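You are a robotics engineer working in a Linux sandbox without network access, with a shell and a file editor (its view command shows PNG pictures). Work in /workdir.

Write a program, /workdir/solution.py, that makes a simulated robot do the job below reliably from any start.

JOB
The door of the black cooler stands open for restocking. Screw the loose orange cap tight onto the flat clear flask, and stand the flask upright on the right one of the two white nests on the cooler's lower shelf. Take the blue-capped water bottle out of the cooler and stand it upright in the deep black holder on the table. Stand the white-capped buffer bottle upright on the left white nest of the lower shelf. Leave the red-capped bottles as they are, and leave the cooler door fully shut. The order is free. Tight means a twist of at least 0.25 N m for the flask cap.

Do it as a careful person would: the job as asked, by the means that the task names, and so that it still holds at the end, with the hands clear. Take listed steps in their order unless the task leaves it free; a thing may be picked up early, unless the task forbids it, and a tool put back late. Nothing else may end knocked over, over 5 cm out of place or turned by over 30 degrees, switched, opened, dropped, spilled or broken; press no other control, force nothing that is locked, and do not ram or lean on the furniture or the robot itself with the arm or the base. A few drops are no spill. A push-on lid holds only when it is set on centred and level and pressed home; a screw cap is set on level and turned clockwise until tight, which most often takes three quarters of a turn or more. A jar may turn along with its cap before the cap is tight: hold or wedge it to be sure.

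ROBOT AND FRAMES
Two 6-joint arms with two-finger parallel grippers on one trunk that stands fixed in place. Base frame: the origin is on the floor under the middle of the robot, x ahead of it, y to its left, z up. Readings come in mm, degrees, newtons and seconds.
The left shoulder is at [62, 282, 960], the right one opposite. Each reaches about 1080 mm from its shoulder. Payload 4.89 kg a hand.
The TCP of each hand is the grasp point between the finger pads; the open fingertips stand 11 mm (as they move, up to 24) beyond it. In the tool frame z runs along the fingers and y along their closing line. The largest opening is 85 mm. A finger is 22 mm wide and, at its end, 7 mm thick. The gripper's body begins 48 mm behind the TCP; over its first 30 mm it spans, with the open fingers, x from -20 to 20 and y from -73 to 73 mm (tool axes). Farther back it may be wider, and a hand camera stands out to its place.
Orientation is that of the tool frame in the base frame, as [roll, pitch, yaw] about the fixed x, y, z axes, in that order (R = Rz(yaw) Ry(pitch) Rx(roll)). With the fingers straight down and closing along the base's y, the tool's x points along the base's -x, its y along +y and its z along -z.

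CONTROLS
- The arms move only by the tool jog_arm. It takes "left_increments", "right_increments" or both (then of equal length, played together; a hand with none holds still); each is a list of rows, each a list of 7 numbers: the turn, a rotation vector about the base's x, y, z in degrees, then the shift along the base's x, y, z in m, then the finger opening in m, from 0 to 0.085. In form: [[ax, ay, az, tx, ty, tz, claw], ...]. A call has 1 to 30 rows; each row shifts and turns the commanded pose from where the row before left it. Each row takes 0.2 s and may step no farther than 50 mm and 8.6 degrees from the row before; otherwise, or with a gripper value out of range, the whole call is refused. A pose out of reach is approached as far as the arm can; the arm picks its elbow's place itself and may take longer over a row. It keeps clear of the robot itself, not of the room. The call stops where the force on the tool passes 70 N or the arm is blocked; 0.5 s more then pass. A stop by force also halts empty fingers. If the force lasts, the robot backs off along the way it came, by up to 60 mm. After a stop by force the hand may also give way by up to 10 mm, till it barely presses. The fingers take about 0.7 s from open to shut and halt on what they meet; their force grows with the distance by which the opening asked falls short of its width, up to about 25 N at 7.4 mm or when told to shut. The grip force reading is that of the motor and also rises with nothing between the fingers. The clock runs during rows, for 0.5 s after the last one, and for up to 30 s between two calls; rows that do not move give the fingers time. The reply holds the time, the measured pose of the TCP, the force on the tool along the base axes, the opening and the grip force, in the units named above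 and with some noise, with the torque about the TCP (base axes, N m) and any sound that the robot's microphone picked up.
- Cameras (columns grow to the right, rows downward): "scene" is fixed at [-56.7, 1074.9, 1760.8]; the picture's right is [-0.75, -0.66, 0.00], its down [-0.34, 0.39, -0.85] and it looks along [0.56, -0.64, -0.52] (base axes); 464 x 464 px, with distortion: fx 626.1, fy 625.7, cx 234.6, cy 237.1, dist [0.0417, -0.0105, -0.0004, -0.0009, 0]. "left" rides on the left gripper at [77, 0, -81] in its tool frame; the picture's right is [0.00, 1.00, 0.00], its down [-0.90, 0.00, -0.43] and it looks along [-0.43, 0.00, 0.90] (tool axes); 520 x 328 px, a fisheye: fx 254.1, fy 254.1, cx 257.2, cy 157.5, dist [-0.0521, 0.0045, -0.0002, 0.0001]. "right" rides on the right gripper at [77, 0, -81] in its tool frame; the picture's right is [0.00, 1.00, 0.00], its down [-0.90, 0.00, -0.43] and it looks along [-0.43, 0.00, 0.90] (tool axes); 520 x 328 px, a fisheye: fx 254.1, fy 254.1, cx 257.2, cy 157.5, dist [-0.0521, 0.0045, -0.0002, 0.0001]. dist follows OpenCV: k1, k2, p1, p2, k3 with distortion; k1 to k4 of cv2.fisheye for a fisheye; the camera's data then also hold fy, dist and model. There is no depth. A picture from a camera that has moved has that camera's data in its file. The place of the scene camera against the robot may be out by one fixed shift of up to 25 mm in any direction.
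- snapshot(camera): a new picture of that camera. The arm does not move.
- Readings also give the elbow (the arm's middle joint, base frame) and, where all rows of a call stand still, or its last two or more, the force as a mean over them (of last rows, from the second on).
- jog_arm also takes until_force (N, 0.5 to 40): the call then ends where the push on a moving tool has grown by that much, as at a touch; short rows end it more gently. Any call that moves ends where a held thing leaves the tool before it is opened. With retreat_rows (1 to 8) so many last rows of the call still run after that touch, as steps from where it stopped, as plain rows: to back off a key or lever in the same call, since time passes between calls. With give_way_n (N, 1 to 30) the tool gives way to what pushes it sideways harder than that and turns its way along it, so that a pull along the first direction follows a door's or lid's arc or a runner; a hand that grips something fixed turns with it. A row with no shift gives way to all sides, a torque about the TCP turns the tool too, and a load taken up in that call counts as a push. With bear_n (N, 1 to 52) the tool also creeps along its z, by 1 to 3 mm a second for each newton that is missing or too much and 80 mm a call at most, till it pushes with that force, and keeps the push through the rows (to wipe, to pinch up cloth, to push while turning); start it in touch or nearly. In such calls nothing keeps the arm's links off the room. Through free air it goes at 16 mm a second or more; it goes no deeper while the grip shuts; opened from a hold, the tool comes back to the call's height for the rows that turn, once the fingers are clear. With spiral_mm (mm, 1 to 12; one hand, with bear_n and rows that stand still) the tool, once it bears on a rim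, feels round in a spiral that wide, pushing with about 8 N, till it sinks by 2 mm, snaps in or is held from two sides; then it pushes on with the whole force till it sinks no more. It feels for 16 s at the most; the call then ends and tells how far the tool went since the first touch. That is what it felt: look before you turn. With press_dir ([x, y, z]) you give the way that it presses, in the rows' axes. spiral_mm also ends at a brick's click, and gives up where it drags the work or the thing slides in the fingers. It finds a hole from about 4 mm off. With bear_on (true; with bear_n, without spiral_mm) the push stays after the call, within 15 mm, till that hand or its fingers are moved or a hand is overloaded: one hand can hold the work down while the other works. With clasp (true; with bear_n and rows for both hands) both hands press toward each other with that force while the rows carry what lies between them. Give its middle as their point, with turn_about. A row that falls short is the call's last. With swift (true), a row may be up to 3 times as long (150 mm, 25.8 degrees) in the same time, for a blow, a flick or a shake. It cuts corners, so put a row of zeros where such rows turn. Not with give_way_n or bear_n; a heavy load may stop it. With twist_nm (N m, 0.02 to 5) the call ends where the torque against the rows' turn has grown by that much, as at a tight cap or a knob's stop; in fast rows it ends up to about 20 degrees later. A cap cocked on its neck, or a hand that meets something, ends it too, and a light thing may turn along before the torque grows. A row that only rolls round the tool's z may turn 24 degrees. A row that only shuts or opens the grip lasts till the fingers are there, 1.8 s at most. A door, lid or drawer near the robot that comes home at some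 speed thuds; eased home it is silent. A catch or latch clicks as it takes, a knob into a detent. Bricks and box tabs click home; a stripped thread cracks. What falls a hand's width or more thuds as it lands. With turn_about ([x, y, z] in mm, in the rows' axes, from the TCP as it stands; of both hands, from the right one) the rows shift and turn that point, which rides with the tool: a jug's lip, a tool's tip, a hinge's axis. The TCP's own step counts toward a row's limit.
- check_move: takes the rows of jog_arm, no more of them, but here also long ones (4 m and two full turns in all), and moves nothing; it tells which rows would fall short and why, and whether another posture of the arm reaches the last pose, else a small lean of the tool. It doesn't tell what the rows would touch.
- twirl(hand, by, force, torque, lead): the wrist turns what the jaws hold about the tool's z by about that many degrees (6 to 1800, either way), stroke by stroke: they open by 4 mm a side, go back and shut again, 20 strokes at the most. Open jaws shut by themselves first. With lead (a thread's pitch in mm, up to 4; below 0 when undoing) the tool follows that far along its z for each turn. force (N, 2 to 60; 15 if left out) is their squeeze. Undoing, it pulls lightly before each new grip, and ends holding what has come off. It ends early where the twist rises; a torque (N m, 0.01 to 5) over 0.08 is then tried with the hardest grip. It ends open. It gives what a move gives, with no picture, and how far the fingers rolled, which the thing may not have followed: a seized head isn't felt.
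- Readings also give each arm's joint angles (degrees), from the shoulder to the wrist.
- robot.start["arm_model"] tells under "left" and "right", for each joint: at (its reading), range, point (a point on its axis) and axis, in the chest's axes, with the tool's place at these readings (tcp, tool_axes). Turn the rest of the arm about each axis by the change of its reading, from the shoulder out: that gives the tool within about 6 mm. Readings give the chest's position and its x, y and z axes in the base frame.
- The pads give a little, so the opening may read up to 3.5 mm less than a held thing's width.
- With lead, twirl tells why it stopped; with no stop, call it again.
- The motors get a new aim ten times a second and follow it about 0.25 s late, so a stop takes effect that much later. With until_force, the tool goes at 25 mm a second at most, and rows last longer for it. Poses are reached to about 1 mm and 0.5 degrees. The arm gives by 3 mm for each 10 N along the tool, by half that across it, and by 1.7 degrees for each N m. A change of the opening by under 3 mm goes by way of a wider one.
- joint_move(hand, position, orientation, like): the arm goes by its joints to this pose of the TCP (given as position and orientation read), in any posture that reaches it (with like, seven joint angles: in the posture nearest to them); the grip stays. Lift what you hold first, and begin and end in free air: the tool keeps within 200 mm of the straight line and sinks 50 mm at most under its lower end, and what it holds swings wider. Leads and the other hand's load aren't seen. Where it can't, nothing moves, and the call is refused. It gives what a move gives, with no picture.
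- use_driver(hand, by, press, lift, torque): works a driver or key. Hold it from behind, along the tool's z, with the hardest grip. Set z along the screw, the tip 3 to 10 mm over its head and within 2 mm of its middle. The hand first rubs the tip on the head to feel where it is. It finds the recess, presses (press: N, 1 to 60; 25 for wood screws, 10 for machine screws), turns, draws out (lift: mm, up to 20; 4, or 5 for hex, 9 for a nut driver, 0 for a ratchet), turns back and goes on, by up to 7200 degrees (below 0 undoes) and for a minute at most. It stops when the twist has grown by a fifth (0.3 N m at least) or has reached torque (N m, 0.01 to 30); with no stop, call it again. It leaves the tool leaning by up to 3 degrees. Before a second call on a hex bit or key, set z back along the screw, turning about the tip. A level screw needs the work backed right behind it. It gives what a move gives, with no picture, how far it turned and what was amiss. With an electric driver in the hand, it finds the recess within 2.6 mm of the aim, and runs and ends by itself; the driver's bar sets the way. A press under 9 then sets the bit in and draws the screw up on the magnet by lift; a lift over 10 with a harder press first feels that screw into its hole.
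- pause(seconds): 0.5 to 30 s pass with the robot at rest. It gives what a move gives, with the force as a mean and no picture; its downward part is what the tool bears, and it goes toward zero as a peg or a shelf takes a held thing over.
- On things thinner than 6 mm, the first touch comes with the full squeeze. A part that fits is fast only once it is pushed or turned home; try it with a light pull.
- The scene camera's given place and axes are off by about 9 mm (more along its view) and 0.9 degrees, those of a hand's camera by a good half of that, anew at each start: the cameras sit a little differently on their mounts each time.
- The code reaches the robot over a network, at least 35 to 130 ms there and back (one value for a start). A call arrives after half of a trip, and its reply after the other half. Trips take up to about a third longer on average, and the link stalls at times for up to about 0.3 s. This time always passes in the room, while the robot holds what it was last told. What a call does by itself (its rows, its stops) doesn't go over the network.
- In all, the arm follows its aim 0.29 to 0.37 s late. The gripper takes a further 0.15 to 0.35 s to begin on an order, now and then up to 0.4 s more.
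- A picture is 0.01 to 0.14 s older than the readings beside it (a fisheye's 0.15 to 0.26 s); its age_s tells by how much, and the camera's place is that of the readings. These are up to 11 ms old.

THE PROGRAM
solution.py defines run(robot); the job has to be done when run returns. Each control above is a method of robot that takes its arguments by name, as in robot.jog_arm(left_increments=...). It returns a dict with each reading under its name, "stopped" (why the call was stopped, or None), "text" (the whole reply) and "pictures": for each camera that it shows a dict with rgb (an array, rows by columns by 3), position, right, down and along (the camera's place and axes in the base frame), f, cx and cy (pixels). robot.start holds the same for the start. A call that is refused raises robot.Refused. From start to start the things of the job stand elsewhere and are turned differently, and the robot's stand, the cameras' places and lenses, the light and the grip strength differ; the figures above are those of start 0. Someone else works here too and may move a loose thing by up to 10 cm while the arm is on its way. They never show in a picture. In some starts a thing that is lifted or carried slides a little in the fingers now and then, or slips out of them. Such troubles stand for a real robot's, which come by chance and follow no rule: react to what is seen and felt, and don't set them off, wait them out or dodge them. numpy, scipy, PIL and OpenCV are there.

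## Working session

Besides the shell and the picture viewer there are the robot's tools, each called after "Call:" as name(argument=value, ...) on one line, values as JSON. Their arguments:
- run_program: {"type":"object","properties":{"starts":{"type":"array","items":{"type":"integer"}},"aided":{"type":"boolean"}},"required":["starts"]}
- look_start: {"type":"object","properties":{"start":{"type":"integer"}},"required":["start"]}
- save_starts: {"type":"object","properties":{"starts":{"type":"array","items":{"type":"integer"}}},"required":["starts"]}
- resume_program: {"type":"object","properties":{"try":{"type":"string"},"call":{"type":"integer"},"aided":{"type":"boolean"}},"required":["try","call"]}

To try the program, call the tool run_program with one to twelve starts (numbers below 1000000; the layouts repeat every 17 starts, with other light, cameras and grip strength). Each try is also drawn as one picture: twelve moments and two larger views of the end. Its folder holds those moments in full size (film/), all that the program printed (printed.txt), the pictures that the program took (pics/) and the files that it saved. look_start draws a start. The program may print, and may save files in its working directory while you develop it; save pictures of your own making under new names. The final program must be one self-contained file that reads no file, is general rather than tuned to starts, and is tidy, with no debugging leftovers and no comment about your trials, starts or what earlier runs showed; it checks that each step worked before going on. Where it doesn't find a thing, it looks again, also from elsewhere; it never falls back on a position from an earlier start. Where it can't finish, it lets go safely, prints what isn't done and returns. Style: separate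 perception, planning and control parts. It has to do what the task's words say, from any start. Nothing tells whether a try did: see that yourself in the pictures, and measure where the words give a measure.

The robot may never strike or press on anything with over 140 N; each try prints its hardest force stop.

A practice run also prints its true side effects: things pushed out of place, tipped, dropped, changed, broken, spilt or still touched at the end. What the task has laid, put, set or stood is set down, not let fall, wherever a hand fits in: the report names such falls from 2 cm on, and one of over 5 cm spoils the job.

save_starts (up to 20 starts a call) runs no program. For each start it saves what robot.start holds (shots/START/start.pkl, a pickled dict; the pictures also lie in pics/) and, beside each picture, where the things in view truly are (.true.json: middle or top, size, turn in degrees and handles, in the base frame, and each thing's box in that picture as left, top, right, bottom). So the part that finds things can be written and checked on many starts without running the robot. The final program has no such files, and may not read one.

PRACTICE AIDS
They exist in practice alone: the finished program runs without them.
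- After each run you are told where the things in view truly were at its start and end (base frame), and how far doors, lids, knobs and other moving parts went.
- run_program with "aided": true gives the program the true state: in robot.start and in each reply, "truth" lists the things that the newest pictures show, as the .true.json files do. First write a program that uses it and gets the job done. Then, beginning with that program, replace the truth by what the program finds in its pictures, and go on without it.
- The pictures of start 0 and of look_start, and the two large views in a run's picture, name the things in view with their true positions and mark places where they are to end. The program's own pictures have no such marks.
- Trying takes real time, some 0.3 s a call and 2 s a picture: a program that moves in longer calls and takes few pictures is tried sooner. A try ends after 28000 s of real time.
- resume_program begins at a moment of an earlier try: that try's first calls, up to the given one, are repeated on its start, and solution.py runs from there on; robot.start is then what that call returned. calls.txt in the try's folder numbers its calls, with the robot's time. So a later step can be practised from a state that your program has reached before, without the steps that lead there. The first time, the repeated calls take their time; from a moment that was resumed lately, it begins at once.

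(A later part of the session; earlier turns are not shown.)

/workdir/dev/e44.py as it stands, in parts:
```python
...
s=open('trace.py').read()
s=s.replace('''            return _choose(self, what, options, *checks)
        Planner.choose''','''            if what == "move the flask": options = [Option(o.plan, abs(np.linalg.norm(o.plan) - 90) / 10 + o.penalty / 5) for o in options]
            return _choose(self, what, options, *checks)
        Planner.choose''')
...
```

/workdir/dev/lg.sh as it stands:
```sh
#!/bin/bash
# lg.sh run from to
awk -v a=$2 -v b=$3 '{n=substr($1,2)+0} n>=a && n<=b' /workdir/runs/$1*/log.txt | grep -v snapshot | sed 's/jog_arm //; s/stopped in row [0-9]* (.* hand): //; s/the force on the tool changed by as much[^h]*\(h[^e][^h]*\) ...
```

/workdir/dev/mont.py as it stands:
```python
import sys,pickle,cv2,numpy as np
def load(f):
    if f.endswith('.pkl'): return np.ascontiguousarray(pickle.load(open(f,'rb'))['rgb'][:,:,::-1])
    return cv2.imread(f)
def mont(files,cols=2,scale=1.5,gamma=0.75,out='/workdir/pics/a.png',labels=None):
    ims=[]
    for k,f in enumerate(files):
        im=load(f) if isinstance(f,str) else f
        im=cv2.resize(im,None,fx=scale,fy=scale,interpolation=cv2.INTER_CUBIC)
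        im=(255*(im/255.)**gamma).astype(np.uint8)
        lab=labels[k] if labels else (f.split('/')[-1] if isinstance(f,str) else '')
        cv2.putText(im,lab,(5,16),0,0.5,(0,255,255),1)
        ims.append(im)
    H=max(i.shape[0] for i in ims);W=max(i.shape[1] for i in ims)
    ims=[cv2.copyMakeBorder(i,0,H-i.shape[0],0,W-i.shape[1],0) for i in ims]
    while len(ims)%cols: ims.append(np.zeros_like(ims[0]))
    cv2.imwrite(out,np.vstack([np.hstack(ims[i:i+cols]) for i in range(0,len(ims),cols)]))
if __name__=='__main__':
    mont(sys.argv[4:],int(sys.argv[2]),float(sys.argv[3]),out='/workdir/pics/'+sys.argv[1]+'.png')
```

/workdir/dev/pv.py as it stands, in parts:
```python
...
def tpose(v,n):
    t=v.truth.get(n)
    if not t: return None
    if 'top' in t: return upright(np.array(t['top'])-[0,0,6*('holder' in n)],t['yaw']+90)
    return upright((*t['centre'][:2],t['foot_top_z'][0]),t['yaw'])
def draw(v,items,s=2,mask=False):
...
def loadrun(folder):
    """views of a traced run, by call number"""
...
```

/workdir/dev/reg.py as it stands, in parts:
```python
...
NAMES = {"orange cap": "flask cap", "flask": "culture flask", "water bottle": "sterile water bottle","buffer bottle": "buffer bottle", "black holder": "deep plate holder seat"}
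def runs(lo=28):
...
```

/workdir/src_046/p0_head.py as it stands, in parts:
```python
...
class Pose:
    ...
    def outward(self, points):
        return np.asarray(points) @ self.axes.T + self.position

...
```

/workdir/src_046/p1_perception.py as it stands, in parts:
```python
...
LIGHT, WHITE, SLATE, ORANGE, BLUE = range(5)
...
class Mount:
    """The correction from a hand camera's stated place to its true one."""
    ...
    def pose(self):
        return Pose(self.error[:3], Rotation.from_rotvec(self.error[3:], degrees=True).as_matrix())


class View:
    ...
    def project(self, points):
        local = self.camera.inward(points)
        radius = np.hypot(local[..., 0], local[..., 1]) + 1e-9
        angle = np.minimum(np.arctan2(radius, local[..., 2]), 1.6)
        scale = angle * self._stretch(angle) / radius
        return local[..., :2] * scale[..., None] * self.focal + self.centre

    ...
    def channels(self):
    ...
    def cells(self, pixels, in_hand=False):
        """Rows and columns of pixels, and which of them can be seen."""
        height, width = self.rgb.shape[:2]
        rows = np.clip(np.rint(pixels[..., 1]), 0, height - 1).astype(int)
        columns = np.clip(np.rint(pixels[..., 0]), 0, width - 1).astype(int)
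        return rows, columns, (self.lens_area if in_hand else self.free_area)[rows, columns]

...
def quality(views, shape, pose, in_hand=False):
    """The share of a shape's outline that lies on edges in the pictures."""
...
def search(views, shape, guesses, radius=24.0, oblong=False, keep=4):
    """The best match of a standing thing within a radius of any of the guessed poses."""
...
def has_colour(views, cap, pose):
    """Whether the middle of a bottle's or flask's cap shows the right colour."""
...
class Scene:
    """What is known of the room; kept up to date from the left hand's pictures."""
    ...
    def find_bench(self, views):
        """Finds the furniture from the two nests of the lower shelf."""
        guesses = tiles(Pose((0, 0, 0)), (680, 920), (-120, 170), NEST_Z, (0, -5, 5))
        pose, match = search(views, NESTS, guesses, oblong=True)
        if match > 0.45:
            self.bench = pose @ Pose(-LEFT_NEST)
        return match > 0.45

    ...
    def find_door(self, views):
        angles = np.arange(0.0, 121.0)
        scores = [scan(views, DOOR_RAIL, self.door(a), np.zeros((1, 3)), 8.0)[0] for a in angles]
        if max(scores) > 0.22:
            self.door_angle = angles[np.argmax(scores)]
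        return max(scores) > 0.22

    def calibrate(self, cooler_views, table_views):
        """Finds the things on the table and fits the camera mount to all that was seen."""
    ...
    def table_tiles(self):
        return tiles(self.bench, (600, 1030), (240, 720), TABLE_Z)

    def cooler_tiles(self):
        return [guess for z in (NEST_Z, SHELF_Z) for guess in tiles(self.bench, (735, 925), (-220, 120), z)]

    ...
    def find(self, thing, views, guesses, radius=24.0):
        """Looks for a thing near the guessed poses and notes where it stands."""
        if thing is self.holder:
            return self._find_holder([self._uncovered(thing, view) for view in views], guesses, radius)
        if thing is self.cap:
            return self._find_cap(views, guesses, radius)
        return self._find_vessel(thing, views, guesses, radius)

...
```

```bash
cd /workdir; head -40 runs/047_start26/log.txt | cut -c1-170; dev/lg.sh 047_start26 90 160
```

```text
[1 2s] jog_arm survey {} l [522.1, 132.2, 1249.8] w 85.2 F [0.0, 0.5, 0.4] T [-0.04, -0.01, 0.0] q6 -2.6 
[2 4s] jog_arm survey {} l [519.3, 129.4, 1250.0] w 85.2 F [0.8, -0.2, -1.0] T [-0.03, 0.01, -0.01] q6 -2.1 
[3 4s] snapshot survey {'camera': 'left'} l None w None F None T None q6 0 
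[4 6s] jog_arm survey {} l [661.5, -17.5, 1230.1] w 85.2 F [1.0, 0.1, 0.0] T [0.0, -0.01, 0.01] q6 16.0 
[5 6s] snapshot survey {'camera': 'left'} l None w None F None T None q6 0 
[6 9s] jog_arm survey {} l [602.7, 202.5, 1230.1] w 85.2 F [-1.0, 0.4, 0.6] T [0.0, 0.02, 0.0] q6 -1.9 
[7 12s] jog_arm _travel {} l [685.4, 480.5, 1150.5] w 85.2 F [-0.4, 0.2, 0.2] T [0.03, 0.0, 0.0] q6 -18.6 
[8 12s] snapshot _look_from {'camera': 'left'} l None w None F None T None q6 0 
[9 16s] jog_arm _travel {} l [805.9, 522.1, 1091.6] w 85.2 F [0.1, 0.8, 0.3] T [-0.02, -0.03, -0.01] q6 -98.1 
[10 16s] snapshot _look_from {'camera': 'left'} l None w None F None T None q6 0 
[11 20s] jog_arm _travel {} l [836.5, 480.7, 1078.6] w 85.2 F [-0.9, -0.8, -0.1] T [0.0, 0.02, 0.0] q6 -14.7 
[12 20s] snapshot _look_from {'camera': 'left'} l None w None F None T None q6 0 
[13 24s] jog_arm _travel {} l [815.0, 461.3, 1089.5] w 85.2 F [0.2, 0.5, 0.5] T [-0.03, 0.0, -0.01] q6 76.4 
[14 24s] snapshot _look_from {'camera': 'left'} l None w None F None T None q6 0 
[14 24s]    find orange cap True q 0.97 guesses 90 err [-0.9  0.8  0.   0. ]
[14 24s]    find flask True q 0.84 guesses 90 err [-2.4  2.5  0.  -0.4]
[14 24s]    find buffer bottle True q 0.68 guesses 90 err [ 1.4  1.1 -3.8 -0. ]
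[14 24s]    find black holder True q 0.6 guesses 90 err [ 0.3  2.8  0.  -0.2]
[14 24s]    find water bottle True q 0.75 guesses 64 err [-5.5  1.   0.   0. ]
[15 34s] jog_arm _take {} l [815.0, 461.3, 1089.4] w 46.4 F [0.5, 0.3, 0.2] T [0.0, 0.06, 0.02] q6 76.3 
[16 38s] jog_arm _travel {} l [898.7, 500.7, 1030.6] w 46.4 F [-0.1, 0.3, -0.3] T [0.01, 0.02, 0.04] q6 -14.6 
[17 38s] snapshot _take {'camera': 'left'} l None w None F None T None q6 0 
[17 38s]    find orange cap True q 0.97 guesses 1 err [-0.3  0.7  0.   0. ]
[17 38s]    find flask True q 0.87 guesses 1 err [-1.8  4.6  0.   1.6]
[18 40s] jog_arm _take {} l [899.8, 501.2, 896.9] w 46.4 F [0.2, -0.5, -0.1] T [0.03, 0.0, 0.02] q6 -15.3 
[19 40s] snapshot _take {'camera': 'left'} l None w None F None T None q6 0 
[19 40s]    find orange cap True q 0.97 guesses 1 err [-2.7  0.7  0.   0. ]
[20 44s] jog_arm _take {'until_force': 8} l [897.0, 500.7, 824.7] w 46.4 F [-0.4, -0.3, -0.1] T [-0.02, 0.0, -0.01] q6 -15.1 
[21 46s] jog_arm _take {} l [897.1, 500.6, 824.9] w 28.4 F [0.1, -0.3, 1.2] T [-0.03, -0.04, 0.02] q6 -15.1 
[22 48s] jog_arm _lift {} l [896.0, 500.7, 885.7] w 28.4 F [0.2, -0.2, -0.3] T [0.02, 0.0, -0.02] q6 -15.2 
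[23 48s] snapshot _look_at_load {'camera': 'left'} l None w None F None T None q6 0 
[23 48s]     in_hand orange cap change [ 0.  -0.   3.3] tilt 0.0 err [-2.8 -0.2 -3. ] true tilt 0 yaw err 89.6
[24 50s] jog_arm _lift {} l [897.2, 499.5, 1029.9] w 28.4 F [-0.1, -0.6, 0.2] T [0.0, -0.03, -0.02] q6 -15.1 
[25 54s] jog_arm _seat_cap {} l [898.5, 349.9, 1029.9] w 28.4 F [0.2, -1.2, 0.1] T [-0.01, 0.01, 0.02] q6 -4.9 
[26 54s] snapshot _look_at_load {'camera': 'left'} l None w None F None T None q6 0 
[26 54s]     in_hand orange cap change [0. 0. 0.] tilt 0.0 err [-3.3 -0.  -3.8] true tilt 0 yaw err 89.6
[26 54s]    find flask True q 0.89 guesses 1 err [-2.2  0.6  0.  -0.5]
[27 56s] jog_arm _hook_cap {} l [897.8, 357.0, 996.2] w 28.4 F [0.3, -0.2, -0.5] T [0.01, 0.02, -0.02] q6 -9.5 
[28 59s] jog_arm _hook_cap {'until_force': 2} l [897.6, 357.9, 977.1] w 28.4 F [-0.2, 0.1, 0.6] T [-0.01, 0.01, 0.01] q6 -9.6 stopped in row 10 (left hand): the force on 
[29 63s] jog_arm _hook_cap {} l [897.7, 345.8, 975.9] w 28.4 F [0.1, -0.3, 0.1] T [0.01, -0.02, -0.01] q6 -4.4 
[90 220s] _release l [866.7, 494.0, 1030.0] w 84.8 F [-0.4, -0.2, 0.7] T [0.03, 0.0, 0.01] 
[91 223s] restock l [402.8, 398.4, 1250.1] w 84.8 F [0.8, -0.6, 0.3] T [-0.02, 0.0, 0.03] 
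[92 225s] restock l [399.6, 399.5, 1249.9] w 84.8 F [0.4, -0.6, -0.5] T [-0.01, 0.0, 0.03] 
[93 227s] joint_move restock {'hand': 'left'} l [369.1, 190.4, 1233.7] w 84.8 F [-0.4, -0.2, 0.6] T [0.01, -0.02, 0.02] 
[94 229s] joint_move restock {'hand': 'left'} l [477.0, 252.9, 1328.7] w 84.8 F [-0.2, 0.9, 0.4] T [0.0, -0.06, -0.02] 
[95 231s] joint_move restock {'hand': 'left'} l [480.3, 330.0, 1200.2] w 84.8 F [0.0, 0.5, 0.7] T [-0.02, 0.0, -0.04] 
[96 234s] _travel l [758.5, 485.6, 1164.9] w 84.8 F [0.2, 1.1, 0.1] T [0.0, 0.01, 0.01] 
[97 234s]    find flask True q 0.82 guesses 1 err [ 6.4  2.8 -2.7  0.4]
[97 234s] BADFIND flask [ 6.4  2.8 -2.7  0.4] 0.82
[98 237s] _travel l [764.7, 489.4, 1164.8] w 84.8 F [-0.9, 0.5, 0.7] T [0.01, -0.01, 0.02] 
[99 237s]    find flask True q 0.76 guesses 1 err [ 6.9  2.6 -2.7 -0.5]
[99 237s] BADFIND flask [ 6.9  2.6 -2.7 -0.5] 0.76
[100 240s] _take l [767.8, 487.3, 886.5] w 84.8 F [0.1, -0.3, -0.2] T [-0.02, 0.01, 0.02] 
[101 240s]    find flask True q 0.7 guesses 1 err [ 3.8  1.6 -0.3  0.6]
[102 242s] _take l [815.3, 493.0, 879.6] w 84.8 F [0.6, -0.1, -1.1] T [0.02, 0.0, -0.04] 
[103 242s]    find flask True q 0.96 guesses 1 err [ 3.6  1.4 -0.3  0.5]
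[104 245s] _take {'until_force': 8} l [866.4, 493.6, 872.9] w 84.8 F [-0.6, 0.5, -0.3] T [0.03, 0.0, 0.04] 
[105 248s] _take l [866.3, 493.7, 873.0] w 38.3 F [-0.2, -1.0, 0.4] T [-0.02, 0.0, 0.0] 
[106 250s] _lift l [866.9, 494.3, 932.0] w 38.3 F [0.2, 0.2, -0.9] T [-0.04, 0.02, -0.01] 
[107 250s]     in_hand flask change [0. 0. 0.] tilt 0.1 err [ 5.3  0.6 -0.3] true tilt 0 yaw err -0.4
[108 252s] _lift l [865.8, 493.5, 1164.8] w 38.3 F [1.2, 0.1, -0.9] T [-0.01, 0.01, -0.04] 
[109 258s] _travel l [668.6, -95.6, 1121.9] w 38.3 F [-0.2, -0.5, -1.4] T [-0.01, 0.01, 0.01] 
[110 259s] _travel l [666.6, -93.8, 1117.7] w 38.3 F [-0.7, 0.2, -1.0] T [0.03, 0.0, -0.03] 
[111 259s]     in_hand flask change [0. 0. 0.] tilt 0.0 err [ 4.9 -1.  -0.6] true tilt 0 yaw err -0.0
[111 259s]    find water bottle True q 0.98 guesses 1 err [-3.5 -1.9  0.   0. ]
[112 267s] _lower {'until_force': 6} l [842.1, -131.6, 1115.5] w 38.3 F [-0.1, 0.3, -0.4] T [0.01, 0.01, -0.04] 
[113 269s] _lower {'until_force': 6} l [843.2, -131.6, 1118.3] w 38.3 F [-0.5, -0.3, -0.9] T [0.01, 0.02, -0.05] 
[114 269s]     in_hand flask change [0. 0. 0.] tilt 0.0 err [ 4.5 -0.8  0. ] true tilt 0 yaw err -0.1
[115 272s] _feel_for_seat {'until_force': 3} l [843.8, -133.3, 1088.1] w 38.3 F [0.4, -0.3, 0.1] T [-0.02, -0.03, 0.03] TOUCH he 
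[116 274s] _release l [844.0, -133.2, 1088.3] w 84.8 F [0.7, -0.3, 0.3] T [0.02, 0.04, 0.03] 
[117 276s] _release l [741.6, -110.7, 1105.1] w 84.8 F [0.5, -0.6, 1.0] T [0.01, -0.01, -0.04] 
[118 276s]    find flask True q 0.75 guesses 1 err [2.7 0.4 0.  0.1]
[119 278s] _release l [663.8, -96.5, 1103.5] w 84.8 F [-0.1, -0.2, 0.3] T [0.01, 0.03, -0.03] 
[120 281s] _travel l [663.7, -0.6, 1122.4] w 84.8 F [-1.2, -0.1, -0.5] T [0.02, 0.01, -0.03] 
[121 281s]    find water bottle True q 0.98 guesses 1 err [-3.9  1.6  0.   0. ]
[121 281s]    find flask True q 0.81 guesses 1 err [-1.4  4.   0.  -1.3]
[122 283s] _take l [753.6, 1.8, 1121.7] w 84.8 F [0.3, -0.1, -0.2] T [-0.03, 0.02, 0.0] 
[123 283s]    find water bottle True q 0.98 guesses 1 err [3.2 1.4 0.  0. ]
[123 283s]    find flask True q 0.89 guesses 1 err [ 3.1  2.2  0.  -0.4]
[124 285s] _take l [663.6, -0.2, 1123.5] w 84.8 F [-0.5, 1.0, -0.1] T [-0.01, 0.01, -0.01] 
[125 285s]    find water bottle True q 0.97 guesses 1 err [-3.1  1.5  0.   0. ]
[125 285s]    find flask True q 0.81 guesses 1 err [-0.8  3.6  0.  -1.2]
[126 285s]    find water bottle True q 0.97 guesses 1 err [-3.1  1.5  0.   0. ]
[126 285s]    find flask True q 0.81 guesses 1 err [-0.8  3.6  0.  -1.3]
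[127 288s] _take l [753.1, -1.2, 1122.3] w 84.8 F [0.5, -0.2, -1.0] T [0.03, 0.0, -0.01] 
[128 288s]    find water bottle True q 0.98 guesses 1 err [4.3 1.4 0.  0. ]
[128 288s]    find flask True q 0.88 guesses 1 err [ 4.1  1.4  0.  -0.2]
[129 290s] _take l [664.7, 0.3, 1121.2] w 84.8 F [0.7, -0.7, -0.3] T [0.01, 0.01, 0.0] 
[130 292s] _travel l [662.0, 0.4, 1121.8] w 84.8 F [0.6, 1.1, -0.9] T [-0.03, -0.01, 0.01] 
[131 292s]    find water bottle True q 0.98 guesses 1 err [-2.6  1.4  0.   0. ]
[131 292s]    find flask True q 0.81 guesses 1 err [-1.4  3.8  0.  -1.3]
[132 292s]    find water bottle True q 0.98 guesses 1 err [-2.3  1.5  0.   0. ]
[132 292s]    find flask True q 0.81 guesses 1 err [-0.9  3.6  0.  -1.2]
[133 295s] _take l [754.3, 1.5, 1123.3] w 84.8 F [0.4, 0.0, -0.5] T [-0.01, -0.02, 0.02] 
[134 295s]    find water bottle True q 0.98 guesses 1 err [4.4 1.3 0.  0. ]
[134 295s]    find flask True q 0.89 guesses 1 err [ 3.7  1.6  0.  -0.1]
[135 297s] _take l [663.6, 0.8, 1120.7] w 84.8 F [0.4, 0.1, 1.1] T [-0.02, 0.01, 0.0] 
[136 299s] _travel l [659.1, -57.6, 1165.2] w 84.8 F [0.0, -0.2, 0.4] T [0.0, 0.02, 0.01] 
[137 300s] _travel l [664.3, -59.2, 1165.1] w 84.8 F [-0.2, -0.4, 0.1] T [0.03, -0.04, -0.03] 
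[138 300s]    find flask True q 0.74 guesses 1 err [0.8 1.9 0.  0.2]
[138 300s]    find water bottle True q 0.97 guesses 1 err [0.2 0.6 0.  0. ]
[139 303s] _travel l [648.0, 59.7, 1166.6] w 84.8 F [-0.5, -0.2, -0.2] T [0.02, 0.0, 0.04] 
[140 303s]    find flask True q 0.75 guesses 1 err [-1.3  4.6  0.  -1. ]
[140 303s]    find water bottle True q 0.96 guesses 1 err [-1.9  2.   0.   0. ]
[141 307s] _travel l [566.4, 332.2, 1165.0] w 84.8 F [0.3, -0.4, 0.2] T [-0.01, 0.0, 0.02] 
[142 307s]    find buffer bottle True q 0.91 guesses 1 err [ 3.3  2.9 -3.8 -0. ]
[142 307s]    find black holder True q 0.73 guesses 1 err [ 0.7  4.3  0.  -0.1]
[143 310s] _travel l [647.9, 562.0, 1163.8] w 84.8 F [0.2, 0.3, 0.3] T [-0.01, -0.05, -0.03] 
[144 310s]    find buffer bottle True q 0.85 guesses 1 err [ 4.2  2.3 -3.8 -0. ]
[145 315s] _travel l [662.9, 0.6, 1121.8] w 84.8 F [0.4, 0.3, 0.0] T [-0.03, -0.05, 0.02] 
[146 315s]    find water bottle True q 0.98 guesses 1 err [-3.2  1.5  0.   0. ]
[146 315s]    find flask True q 0.82 guesses 1 err [-1.2  3.7  0.  -1.1]
[147 315s]    find water bottle True q 0.97 guesses 1 err [-4.1  1.4  0.   0. ]
[147 315s]    find flask True q 0.82 guesses 1 err [-1.1  3.8  0.  -1.3]
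[148 318s] _take l [753.0, 1.1, 1121.6] w 84.8 F [-0.9, -1.0, -0.7] T [0.03, 0.02, 0.01] 
[149 318s]    find water bottle True q 0.98 guesses 1 err [3.4 1.5 0.  0. ]
[149 318s]    find flask True q 0.89 guesses 1 err [ 3.3  2.2  0.  -0.7]
[150 320s] _take l [663.3, 0.9, 1121.9] w 84.8 F [0.2, -0.1, 0.5] T [0.01, 0.0, 0.01] 
[151 320s]    find water bottle True q 0.98 guesses 1 err [-3.2  1.5  0.   0. ]
[151 320s]    find flask True q 0.81 guesses 1 err [-0.9  3.8  0.  -1.3]
[152 320s]    find water bottle True q 0.97 guesses 1 err [-3.9  1.5  0.   0. ]
[152 320s]    find flask True q 0.82 guesses 1 err [-1.2  3.9  0.  -1.3]
[153 323s] _take l [755.8, 0.6, 1124.2] w 84.8 F [0.0, -0.1, 0.7] T [-0.01, 0.04, 0.02] 
[154 323s]    find water bottle True q 0.95 guesses 1 err [6.3 1.2 0.  0. ]
[154 323s] BADFIND water bottle [6.3 1.2 0.  0. ] 0.95
[154 323s]    find flask True q 0.88 guesses 1 err [5.2 0.6 0.  0.4]
[155 326s] _take l [662.7, 0.2, 1122.4] w 84.8 F [0.4, 0.3, 0.5] T [0.01, -0.01, -0.02] 
[156 326s]    find water bottle True q 0.99 guesses 1 err [-3.1  1.6  0.   0. ]
[156 326s]    find flask True q 0.82 guesses 1 err [-1.5  4.1  0.  -1.2]
[157 328s] _travel l [664.3, -59.8, 1165.1] w 84.8 F [0.7, 0.2, -0.1] T [0.01, 0.0, -0.01] 
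[158 328s]    find flask True q 0.74 guesses 1 err [0.7 1.8 0.  0.3]
[158 328s]    find water bottle True q 0.97 guesses 1 err [0.2 0.5 0.  0. ]
[159 331s] _travel l [647.0, 62.4, 1164.1] w 84.8 F [0.1, -0.1, 0.3] T [-0.02, 0.01, 0.02] 
[160 331s]    find flask True q 0.72 guesses 1 err [-0.7  4.7  0.  -0.8]
[160 331s]    find water bottle True q 0.97 guesses 1 err [-0.7  1.8  0.   0. ]
```

```bash
cd /workdir; cat dev/pv.py; cat dev/raw.py; cat dev/reg.py; ls dev
```

```text
import sys,pickle,time,glob,os
exec(open('/workdir/src/p0_head.py').read()+open('/workdir/src/p1_perception.py').read())
np.set_printoptions(precision=1,suppress=True,linewidth=220)
from mont import mont
def loadv(f,mount):
    d=pickle.load(open(f,'rb'));v=View(d,Pose(d['tcp'],d['R']),d['w'],mount);v.truth={t['name']:t for t in d['truth'] or []};v.name=os.path.basename(f)[:-4];return v
def tpose(v,n):
    t=v.truth.get(n)
    if not t: return None
    if 'top' in t: return upright(np.array(t['top'])-[0,0,6*('holder' in n)],t['yaw']+90)
    return upright((*t['centre'][:2],t['foot_top_z'][0]),t['yaw'])
def draw(v,items,s=2,mask=False):
    im=cv2.resize(np.ascontiguousarray(v.rgb[:,:,::-1]).astype(np.uint8),None,fx=s,fy=s,interpolation=cv2.INTER_CUBIC)
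    im=(255*(im/255.)**.75).astype(np.uint8)
    if mask:
        c,_=cv2.findContours(cv2.resize(v.free_area.astype(np.uint8),None,fx=s,fy=s,interpolation=0),cv2.RETR_LIST,cv2.CHAIN_APPROX_NONE);cv2.drawContours(im,c,-1,(255,0,255),1)
    for sh,p in items:
        if p is None: continue
        P,uv,n,ch=v.trace(sh,p)
        for a,b in zip(uv,n):
            a=(a+.5)*s-.5;cv2.line(im,tuple(int(x*16) for x in a),tuple(int(x*16) for x in a+b*3),(0,255,0),1,cv2.LINE_AA,4)
    return im
def loadrun(folder):
    """views of a traced run, by call number"""
    folder=glob.glob(f'/workdir/runs/{folder}*')[0] if not folder.startswith('/') else folder
    metas=pickle.load(open(folder+'/views.pkl','rb'));files=sorted(f for f in glob.glob(folder+'/pics/*.png') if not os.path.basename(f).startswith('000'))
    assert len(files)==len(metas),(len(files),len(metas))
    V={};sc=Scene();TH={t.name:t for t in sc.things}
    for d,f in zip(metas,files):
        d=dict(d,rgb=cv2.imread(f)[:,:,::-1]);m=Mount();m.error=d['mount']
        v=View(d,Pose(d['tcp'],d['R']),d['w'],m);v.load=d['load'] and Load(TH[d['load'][0]],Pose(*d["load"][1:3]),d["w"]);v.truth={t['name']:t for t in d['truth']};V[d['n']]=v
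    return V,sc
from pv import *
import json
CAM=Pose((77,0,-81),np.column_stack([(0,1,0),unit(np.array([-0.9,0,-0.43])),unit(np.array([-0.43,0,0.9]))]))
def loadraw(folder,opening=85):
    """views of an untraced run, by picture number"""
    folder=glob.glob(f'/workdir/runs/{folder}*')[0]
    m=Mount();V={}
    for f in sorted(glob.glob(folder+'/pics/*_left.png')):
        d=json.load(open(f[:-3]+'json'));d['rgb']=cv2.imread(f)[:,:,::-1]
        cam=Pose(d['position'],np.column_stack([d[k] for k in('right','down','along')]))
        V[int(os.path.basename(f)[:3])]=View(d,cam@CAM.inverse(),opening,m)
    return V,m
"""perception regression set: level-hand and downward views with truth"""
from pv import *
NAMES = {"orange cap": "flask cap", "flask": "culture flask", "water bottle": "sterile water bottle","buffer bottle": "buffer bottle", "black holder": "deep plate holder seat"}
def runs(lo=28):
    seen=set()
    for f in sorted(glob.glob('/workdir/runs/*/views.pkl'),reverse=True):
        d=os.path.dirname(f);b=os.path.basename(d);n=int(b[:3]);s=b.split('start')[1]
        if n<lo or s in seen: continue
        try: V,sc=loadrun(d)
        except Exception as e: continue
        if len(V)<30 or not any(v.truth for v in V.values()): continue
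        seen.add(s);yield b,V,sc
c0.npy
cam0.py
coll.py
crop.py
dims.py
e1.py
e2.py
e3.py
e4.py
e40.py
e41.py
e42.py
e43.py
e44.py
e5.py
ed.py
ex1.py
ex10.py
ex11.py
ex2.py
ex3.py
ex4.py
ex5.py
ex6.py
ex7.py
ex8.py
ex9.py
fit0.py
kin0.py
lg.sh
lib0.py
mk_mounts.py
mont.py
mounts.pkl
mounts0.pkl
pl.py
pv.py
raw.py
rect.py
reg.py
s2.py
t1.py
t10.py
t11.py
t12.py
t13.py
t14.py
t15.py
t16.py
t17.py
t18.py
t19.py
t2.py
t20.py
t21.py
t22.py
t23.py
t24.py
t25.py
t3.py
t30.py
t31.py
t32.py
t33.py
t34.py
t35.py
t36.py
t4.py
t5.py
t6.py
t7.py
t8.py
t9.py
trace.py
```

```bash
cd /workdir/dev; cat > t40.py <<'E'
"""survey regression: calibrate on saved pictures, report errors"""
import sys
from reg import *
part=int(sys.argv[1]); only=sys.argv[2:] 
rows=[]
for i,(b,V,_) in enumerate(runs(20)):
    if i%2!=part%2 and part<2: continue
    if only and b.split('start')[1] not in only: continue
    ks=sorted(V)[:6]; m=Mount(); vs=[copy(V[k]) for k in ks]
    for v in vs: v.mount=m
    sc=Scene(); t0=time.time()
    if not sc.find_bench(vs[:1]): print(b,'NO BENCH'); continue
    ok=sc.calibrate(vs[:2],vs[2:]); sc.find_door(vs[:2]); sc.find(sc.water,vs[:2],sc.cooler_tiles())
    T={}
    for v in vs: T.update(v.truth)
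    vs[0].truth=T; out=[]; worst=0
    for t in sc.things:
        p=tpose(vs[0],NAMES[t.name])
        if p is None or t.pose is None: out.append(t.name[:4]+(' ?' if p is None else ' MISS')); continue
        e=t.pose.position-p.position; out.append(f'{t.name[:4]} {e}'+(' LEAN' if t.pose.axes[2,2]<.9999 else ''))
        if t is not sc.water: worst=max(worst,np.abs(e).max())
    rows.append(worst)
    print(b,ok,'worst %.1f'%worst,*out,flush=True)
print('n',len(rows),'mean',np.mean(rows),'max',np.max(rows))
E
(OMP_NUM_THREADS=1 python3 t40.py 0 > /tmp/a0.txt 2>&1 & OMP_NUM_THREADS=1 python3 t40.py 1 > /tmp/a1.txt 2>&1; wait); cat /tmp/a0.txt /tmp/a1.txt | cut -c1-200
```

```text
047_start43 True worst 0.9 oran [ 0.7 -0.4  0. ] flas [-0.1  0.1  0. ] wate [ 0.1 -0.5  0. ] buff [0.9 0.2 0. ] blac [-0.1  0.6  0. ]
047_start108 True worst 1.2 oran [0.3 0.9 0. ] flas [-0.   0.9  0. ] wate [0.1 1.  0. ] buff [-0.2  0.6  0. ] blac [0.2 1.2 0. ]
046_start112 True worst 1.4 oran [-0.6 -0.   0. ] flas [-0.6 -0.1  0. ] wate [-0.6  0.2  0. ] buff [-1.4  0.1  0. ] blac [-0.7  0.2  0. ]
043_start8 True worst 1.1 oran [-0.5 -0.3  0. ] flas [-1.1 -0.3  0. ] wate [-1.2 -0.6  0. ] buff [-0.4 -0.2  0. ] blac [-0.6  0.6  0. ]
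043_start16 True worst 1.4 oran [ 1.  -0.9  0. ] flas [ 1.  -1.4  0. ] wate [ 3.1 -1.3  0. ] buff [ 0.8 -0.   0. ] blac [ 0.7 -0.2  0. ]
042_start7 True worst 0.6 oran [-0.4 -0.3  0. ] flas [-0.6 -0.1  0. ] wate [-0.2 -0.1  0. ] buff [-0.4  0.3  0. ] blac [-0.6  0.2  0. ]
042_start11 True worst 1.0 oran [-0.1  0.3  0. ] flas [-0.6  0.3  0. ] wate [-0.6 -0.2  0. ] buff [-0.5  0.3  0. ] blac [-0.3  1.   0. ]
041_start59 True worst 0.9 oran [ 0.8 -0.8  0. ] flas [ 0.4 -0.9  0. ] wate [ 1.5 -1.   0. ] buff [ 0.8 -0.6  0. ] blac [ 0.7 -0.4  0. ]
038_start10 True worst 1.1 oran [ 0.3 -1.1  0. ] flas [-0.2 -0.9  0. ] wate [ 0.5 -1.2  0. ] buff [ 0.3 -0.5  0. ] blac [-0.2 -0.4  0. ]
035_start46 True worst 1.0 oran [ 0.3 -0.9  0. ] flas [-0.2 -1.   0. ] wate [-0.1 -0.9  0. ] buff [ 0.3 -0.7  0. ] blac [-0.  0.  0.]
035_start44 True worst 1.1 oran [-0.5  0.7  0. ] flas [-0.5  1.   0. ] wate [-1.   0.9  0. ] buff [-1.   0.6  0. ] blac [-0.   1.1  0. ]
035_start41 True worst 1.0 oran [ 0.6 -0.4  0. ] flas [ 0.8 -0.7  0. ] wate [ 1.2 -0.3  0. ] buff [0.3 0.6 0. ] blac [ 0.9 -1.   0. ]
034_start15 True worst 1.0 oran [-0.  -0.3  0. ] flas [-0.4 -0.6  0. ] wate [-1.  0.  0.] buff [-0.1  0.6  0. ] blac [-1.   0.9  0. ]
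033_start0 True worst 1.2 oran [ 0.9 -0.5  0. ] flas [ 0.8 -0.7  0. ] wate [1.9 0.1 0. ] buff [0.6 0.4 0. ] blac [ 1.2 -0.2  0. ]
030_start30 True worst 1.2 oran [0.2 0.5 0. ] flas [-0.3  0.6  0. ] wate [-0.3  0.5  0. ] buff [-0.  -0.2  0. ] blac [0.5 1.2 0. ]
029_start39 True worst 0.8 oran [-0.4 -0.8  0. ] flas [-0.6 -0.7  0. ] wate [-0.7 -0.8  0. ] buff [-0.5  0.   0. ] blac [-0.7 -0.6  0. ]
029_start37 True worst 0.8 oran [ 0.8 -0.3  0. ] flas [ 0.5 -0.6  0. ] wate [-0.5 -0.4  0. ] buff [0.3 0.4 0. ] blac [-0.2  0.1  0. ]
029_start35 True worst 1.3 oran [0.7 0.2 0. ] flas [-0.   0.6  0. ] wate [-0.4  0.4  0. ] buff MISS blac [1.3 0.5 0. ]
029_start32 True worst 1.0 oran [ 0.2 -0.2  0. ] flas [-0.1 -0.4  0. ] wate [ 0.1 -0.   0. ] buff [-0.5  0.6  0. ] blac [-1.   0.3  0. ]
029_start29 True worst 0.9 oran [-0.2 -0.   0. ] flas [-0.4 -0.4  0. ] wate [-0.9  0.   0. ] buff [-0.5  0.2  0. ] blac [-0.9  0.3  0. ]
028_start27 True worst 1.1 oran [ 1.1 -0.6  0. ] flas [ 1.  -0.8  0. ] wate [1.7 1.1 0. ] buff [0.3 0.3 0. ] blac [ 0.7 -0.3  0. ]
022_start25 True worst 1.4 oran [0.2 0.9 0. ] flas [-0.   1.2  0. ] wate [-1.3  0.8  0. ] buff [-0.1  0.6  0. ] blac [0.6 1.4 0. ]
022_start23 True worst 1.1 oran [ 0.9 -0.   0. ] flas [ 0.8 -0.1  0. ] wate [1.3 0.5 0. ] buff [0.6 0.5 0. ] blac [1.1 0.4 0. ]
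021_start13 True worst 1.1 oran [0.  0.1 0. ] flas [0.1 0.2 0. ] wate [-0.2  0.7  0. ] buff [-0.2  0.5  0. ] blac [-0.2  1.1  0. ]
n 24 mean 1.058791280380272 max 1.439531967423875
047_start26 True worst 3.8 oran [-0.6  0.8  0. ] flas [-1.6  2.3  0. ] wate [-5.5  1.   0. ] buff [ 1.   1.2 -3.8] blac [0.5 2.3 0. ]
047_start106 True worst 1.2 oran [0.3 0.8 0. ] flas [0.1 0.5 0. ] wate [1.  0.1 0. ] buff [0.1 1.2 0. ] blac [-0.1  1.2  0. ]
046_start109 True worst 1.6 oran [0.7 0.5 0. ] flas [0.6 0.4 0. ] wate [1.8 0.5 0. ] buff [0.8 1.6 0. ] blac [0.5 1.2 0. ]
043_start3 True worst 0.8 oran [-0.5  0.1  0. ] flas [-0.4 -0.1  0. ] wate [-1.   0.1  0. ] buff [-0.8  0.8  0. ] blac [-0.3  0.4  0. ]
043_start1 True worst 1.2 oran [0.9 0.8 0. ] flas [0.5 0.3 0. ] wate [1.6 0.8 0. ] buff [-0.   1.2  0. ] blac [-0.2  1.2  0. ]
042_start14 True worst 1.6 oran [-0.4 -1.6  0. ] flas [-1.  -0.7  0. ] wate [-0.9 -0.8  0. ] buff [-0.1 -1.1  0. ] blac [ 0.1 -1.   0. ]
041_start63 True worst 0.5 oran [ 0.1 -0.3  0. ] flas [-0.1 -0.4  0. ] wate [-0.2 -0.4  0. ] buff [-0.1 -0.1  0. ] blac [-0.1  0.5  0. ]
041_start58 True worst 0.9 oran [ 0.2 -0.8  0. ] flas [-0.2 -0.9  0. ] wate [ 0.6 -1.   0. ] buff [0.5 0.1 0. ] blac [-0.3  0.2  0. ]
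036_start12 True worst 1.5 oran [0.4 1.  0. ] flas [-0.1  1.1  0. ] wate [-1.   1.2  0. ] buff [0.1 1.  0. ] blac [1.5 1.5 0. ]
035_start45 True worst 0.6 oran [ 0.6 -0.1  0. ] flas [ 0.5 -0.2  0. ] wate [0.6 0.2 0. ] buff [0.1 0.4 0. ] blac [0.2 0.6 0. ]
035_start42 True worst 0.8 oran [-0.5 -0.5  0. ] flas [-0.8 -0.2  0. ] wate [-2.9  0.1  0. ] buff [-0.5 -0.6  0. ] blac [-0.2  0.3  0. ]
034_start9 True worst 1.0 oran [ 0.6 -0.2  0. ] flas [1.  0.4 0. ] wate [2.  0.5 0. ] buff [0.2 0.  0. ] blac [0.4 0.1 0. ]
033_start5 True worst 1.0 oran [ 0.7 -1.   0. ] flas [ 0.3 -1.   0. ] wate [ 1.  -0.8  0. ] buff [ 0.6 -0.4  0. ] blac [ 0.3 -0.4  0. ]
030_start33 True worst 1.3 oran [ 0.2 -1.3  0. ] flas [ 0.1 -1.3  0. ] wate [-0.3 -0.7  0. ] buff [ 0.  -0.7  0. ] blac [-0.6 -0.1  0. ]
029_start40 True worst 0.4 oran [ 0.4 -0.4  0. ] flas [ 0.3 -0.4  0. ] wate [0.6 0.2 0. ] buff [-0.2 -0.4  0. ] blac [-0.2 -0.1  0. ]
029_start38 True worst 1.2 oran [-1.  -0.7  0. ] flas [-1.2 -0.8  0. ] wate [-1.7 -0.4  0. ] buff [-1.  -0.1  0. ] blac [-0.7 -0.   0. ]
029_start36 True worst 0.6 oran [0. 0. 0.] flas [0.1 0.1 0. ] wate [1.3 0.5 0. ] buff [-0.3  0.6  0. ] blac [-0.4  0.1  0. ]
029_start34 True worst 0.9 oran [ 0.9 -0.7  0. ] flas [ 0.7 -0.9  0. ] wate [ 1.  -0.5  0. ] buff [ 0.4 -0.6  0. ] blac [ 0.7 -0.2  0. ]
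029_start31 True worst 0.7 oran [-0.1 -0.7  0. ] flas [-0.5 -0.2  0. ] wate [-0.1 -0.9  0. ] buff [ 0.  -0.6  0. ] blac [ 0.6 -0.1  0. ]
028_start28 True worst 1.5 oran [0.4 0.8 0. ] flas [-0.2  0.6  0. ] wate [1.9 0.5 0. ] buff [0.3 1.5 0. ] blac [0.3 1.3 0. ]
028_start21 True worst 0.8 oran [ 0.8 -0.3  0. ] flas [ 0.4 -0.4  0. ] wate [ 1.6 -0.6  0. ] buff [0.3 0.3 0. ] blac [-0.3 -0.   0. ]
022_start24 True worst 1.8 oran [ 1.6 -0.4  0. ] flas [ 1.1 -0.2  0. ] wate [ 2.3 -0.5  0. ] buff [1.8 0.2 0. ] blac [1.1 0.2 0. ]
022_start22 True worst 0.6 oran [ 0.3 -0.1  0. ] flas [0.6 0.4 0. ] wate [0.2 0.7 0. ] buff [-0.6 -0.6  0. ] blac [0.4 0.1 0. ]
020_start20 True worst 0.9 oran [-0.4 -0.1  0. ] flas [-0.7  0.4  0. ] wate [-1.9 -0.1  0. ] buff [-0.5 -0.   0. ] blac [-0.9  0.4  0. ]
n 24 mean 1.139780494376538 max 3.7589142833287497
```

```bash
cd /workdir/dev; cat > t41.py <<'E'
from reg import *
V,_=loadrun('029_start35'); ks=sorted(V)[:6]; vs=[V[k] for k in ks]; print(ks)
sc=Scene(); m=Mount()
for v in vs: v.mount=m
sc.find_bench(vs[:1]); print(sc.calibrate(vs[:2],vs[2:]), m.error)
T={}
for v in vs: T.update(v.truth)
vs[0].truth=T; p=tpose(vs[0],'buffer bottle'); print(p.position)
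b=sc.buffer
print('q true',quality(vs[2:],b.shape,p),[round(quality([v],b.shape,p),2) for v in vs[2:]],has_colour(vs[2:],b.top[0],p))
mt=search(vs[2:],b.shape,sc.table_tiles()); print(mt.pose.position,mt.quality)
print('after cal',sc.find(b,vs[2:],sc.table_tiles()))
for v in vs[2:]:
    pts=p.outward((b.top[0].vertices+b.top[0].vertices.mean(0))/2); r,c,s=v.cells(v.project(pts)); print(s.sum(), np.median(v.channels[WHITE,r[s],c[s]]) if s.any() else None, np.median(v.rgb[r[s],c[s]],0) if s.any() else None)
ims=[draw(v,[(b.shape,p)],1) for v in vs[2:]]
cv2.imwrite('/tmp/m.png',np.vstack([np.hstack(ims[:2]),np.hstack(ims[2:])]))
E
python3 t41.py
```

```text
[2, 4, 8, 10, 12, 14]
True [ 3.1  0.7  2.2 -0.2 -0.3  0. ]
[662. 561. 800.]
q true 0.6681926366091727 [np.float64(0.87), np.float64(0.51), np.float64(0.47), np.float64(0.66)] True
[662.6 560.8 800. ] 0.6713145646094079
after cal True
144 324.69876 [217. 212. 198.]
144 325.54102 [220. 215. 202.]
32 325.8484 [221. 216. 203.]
0 None None
```

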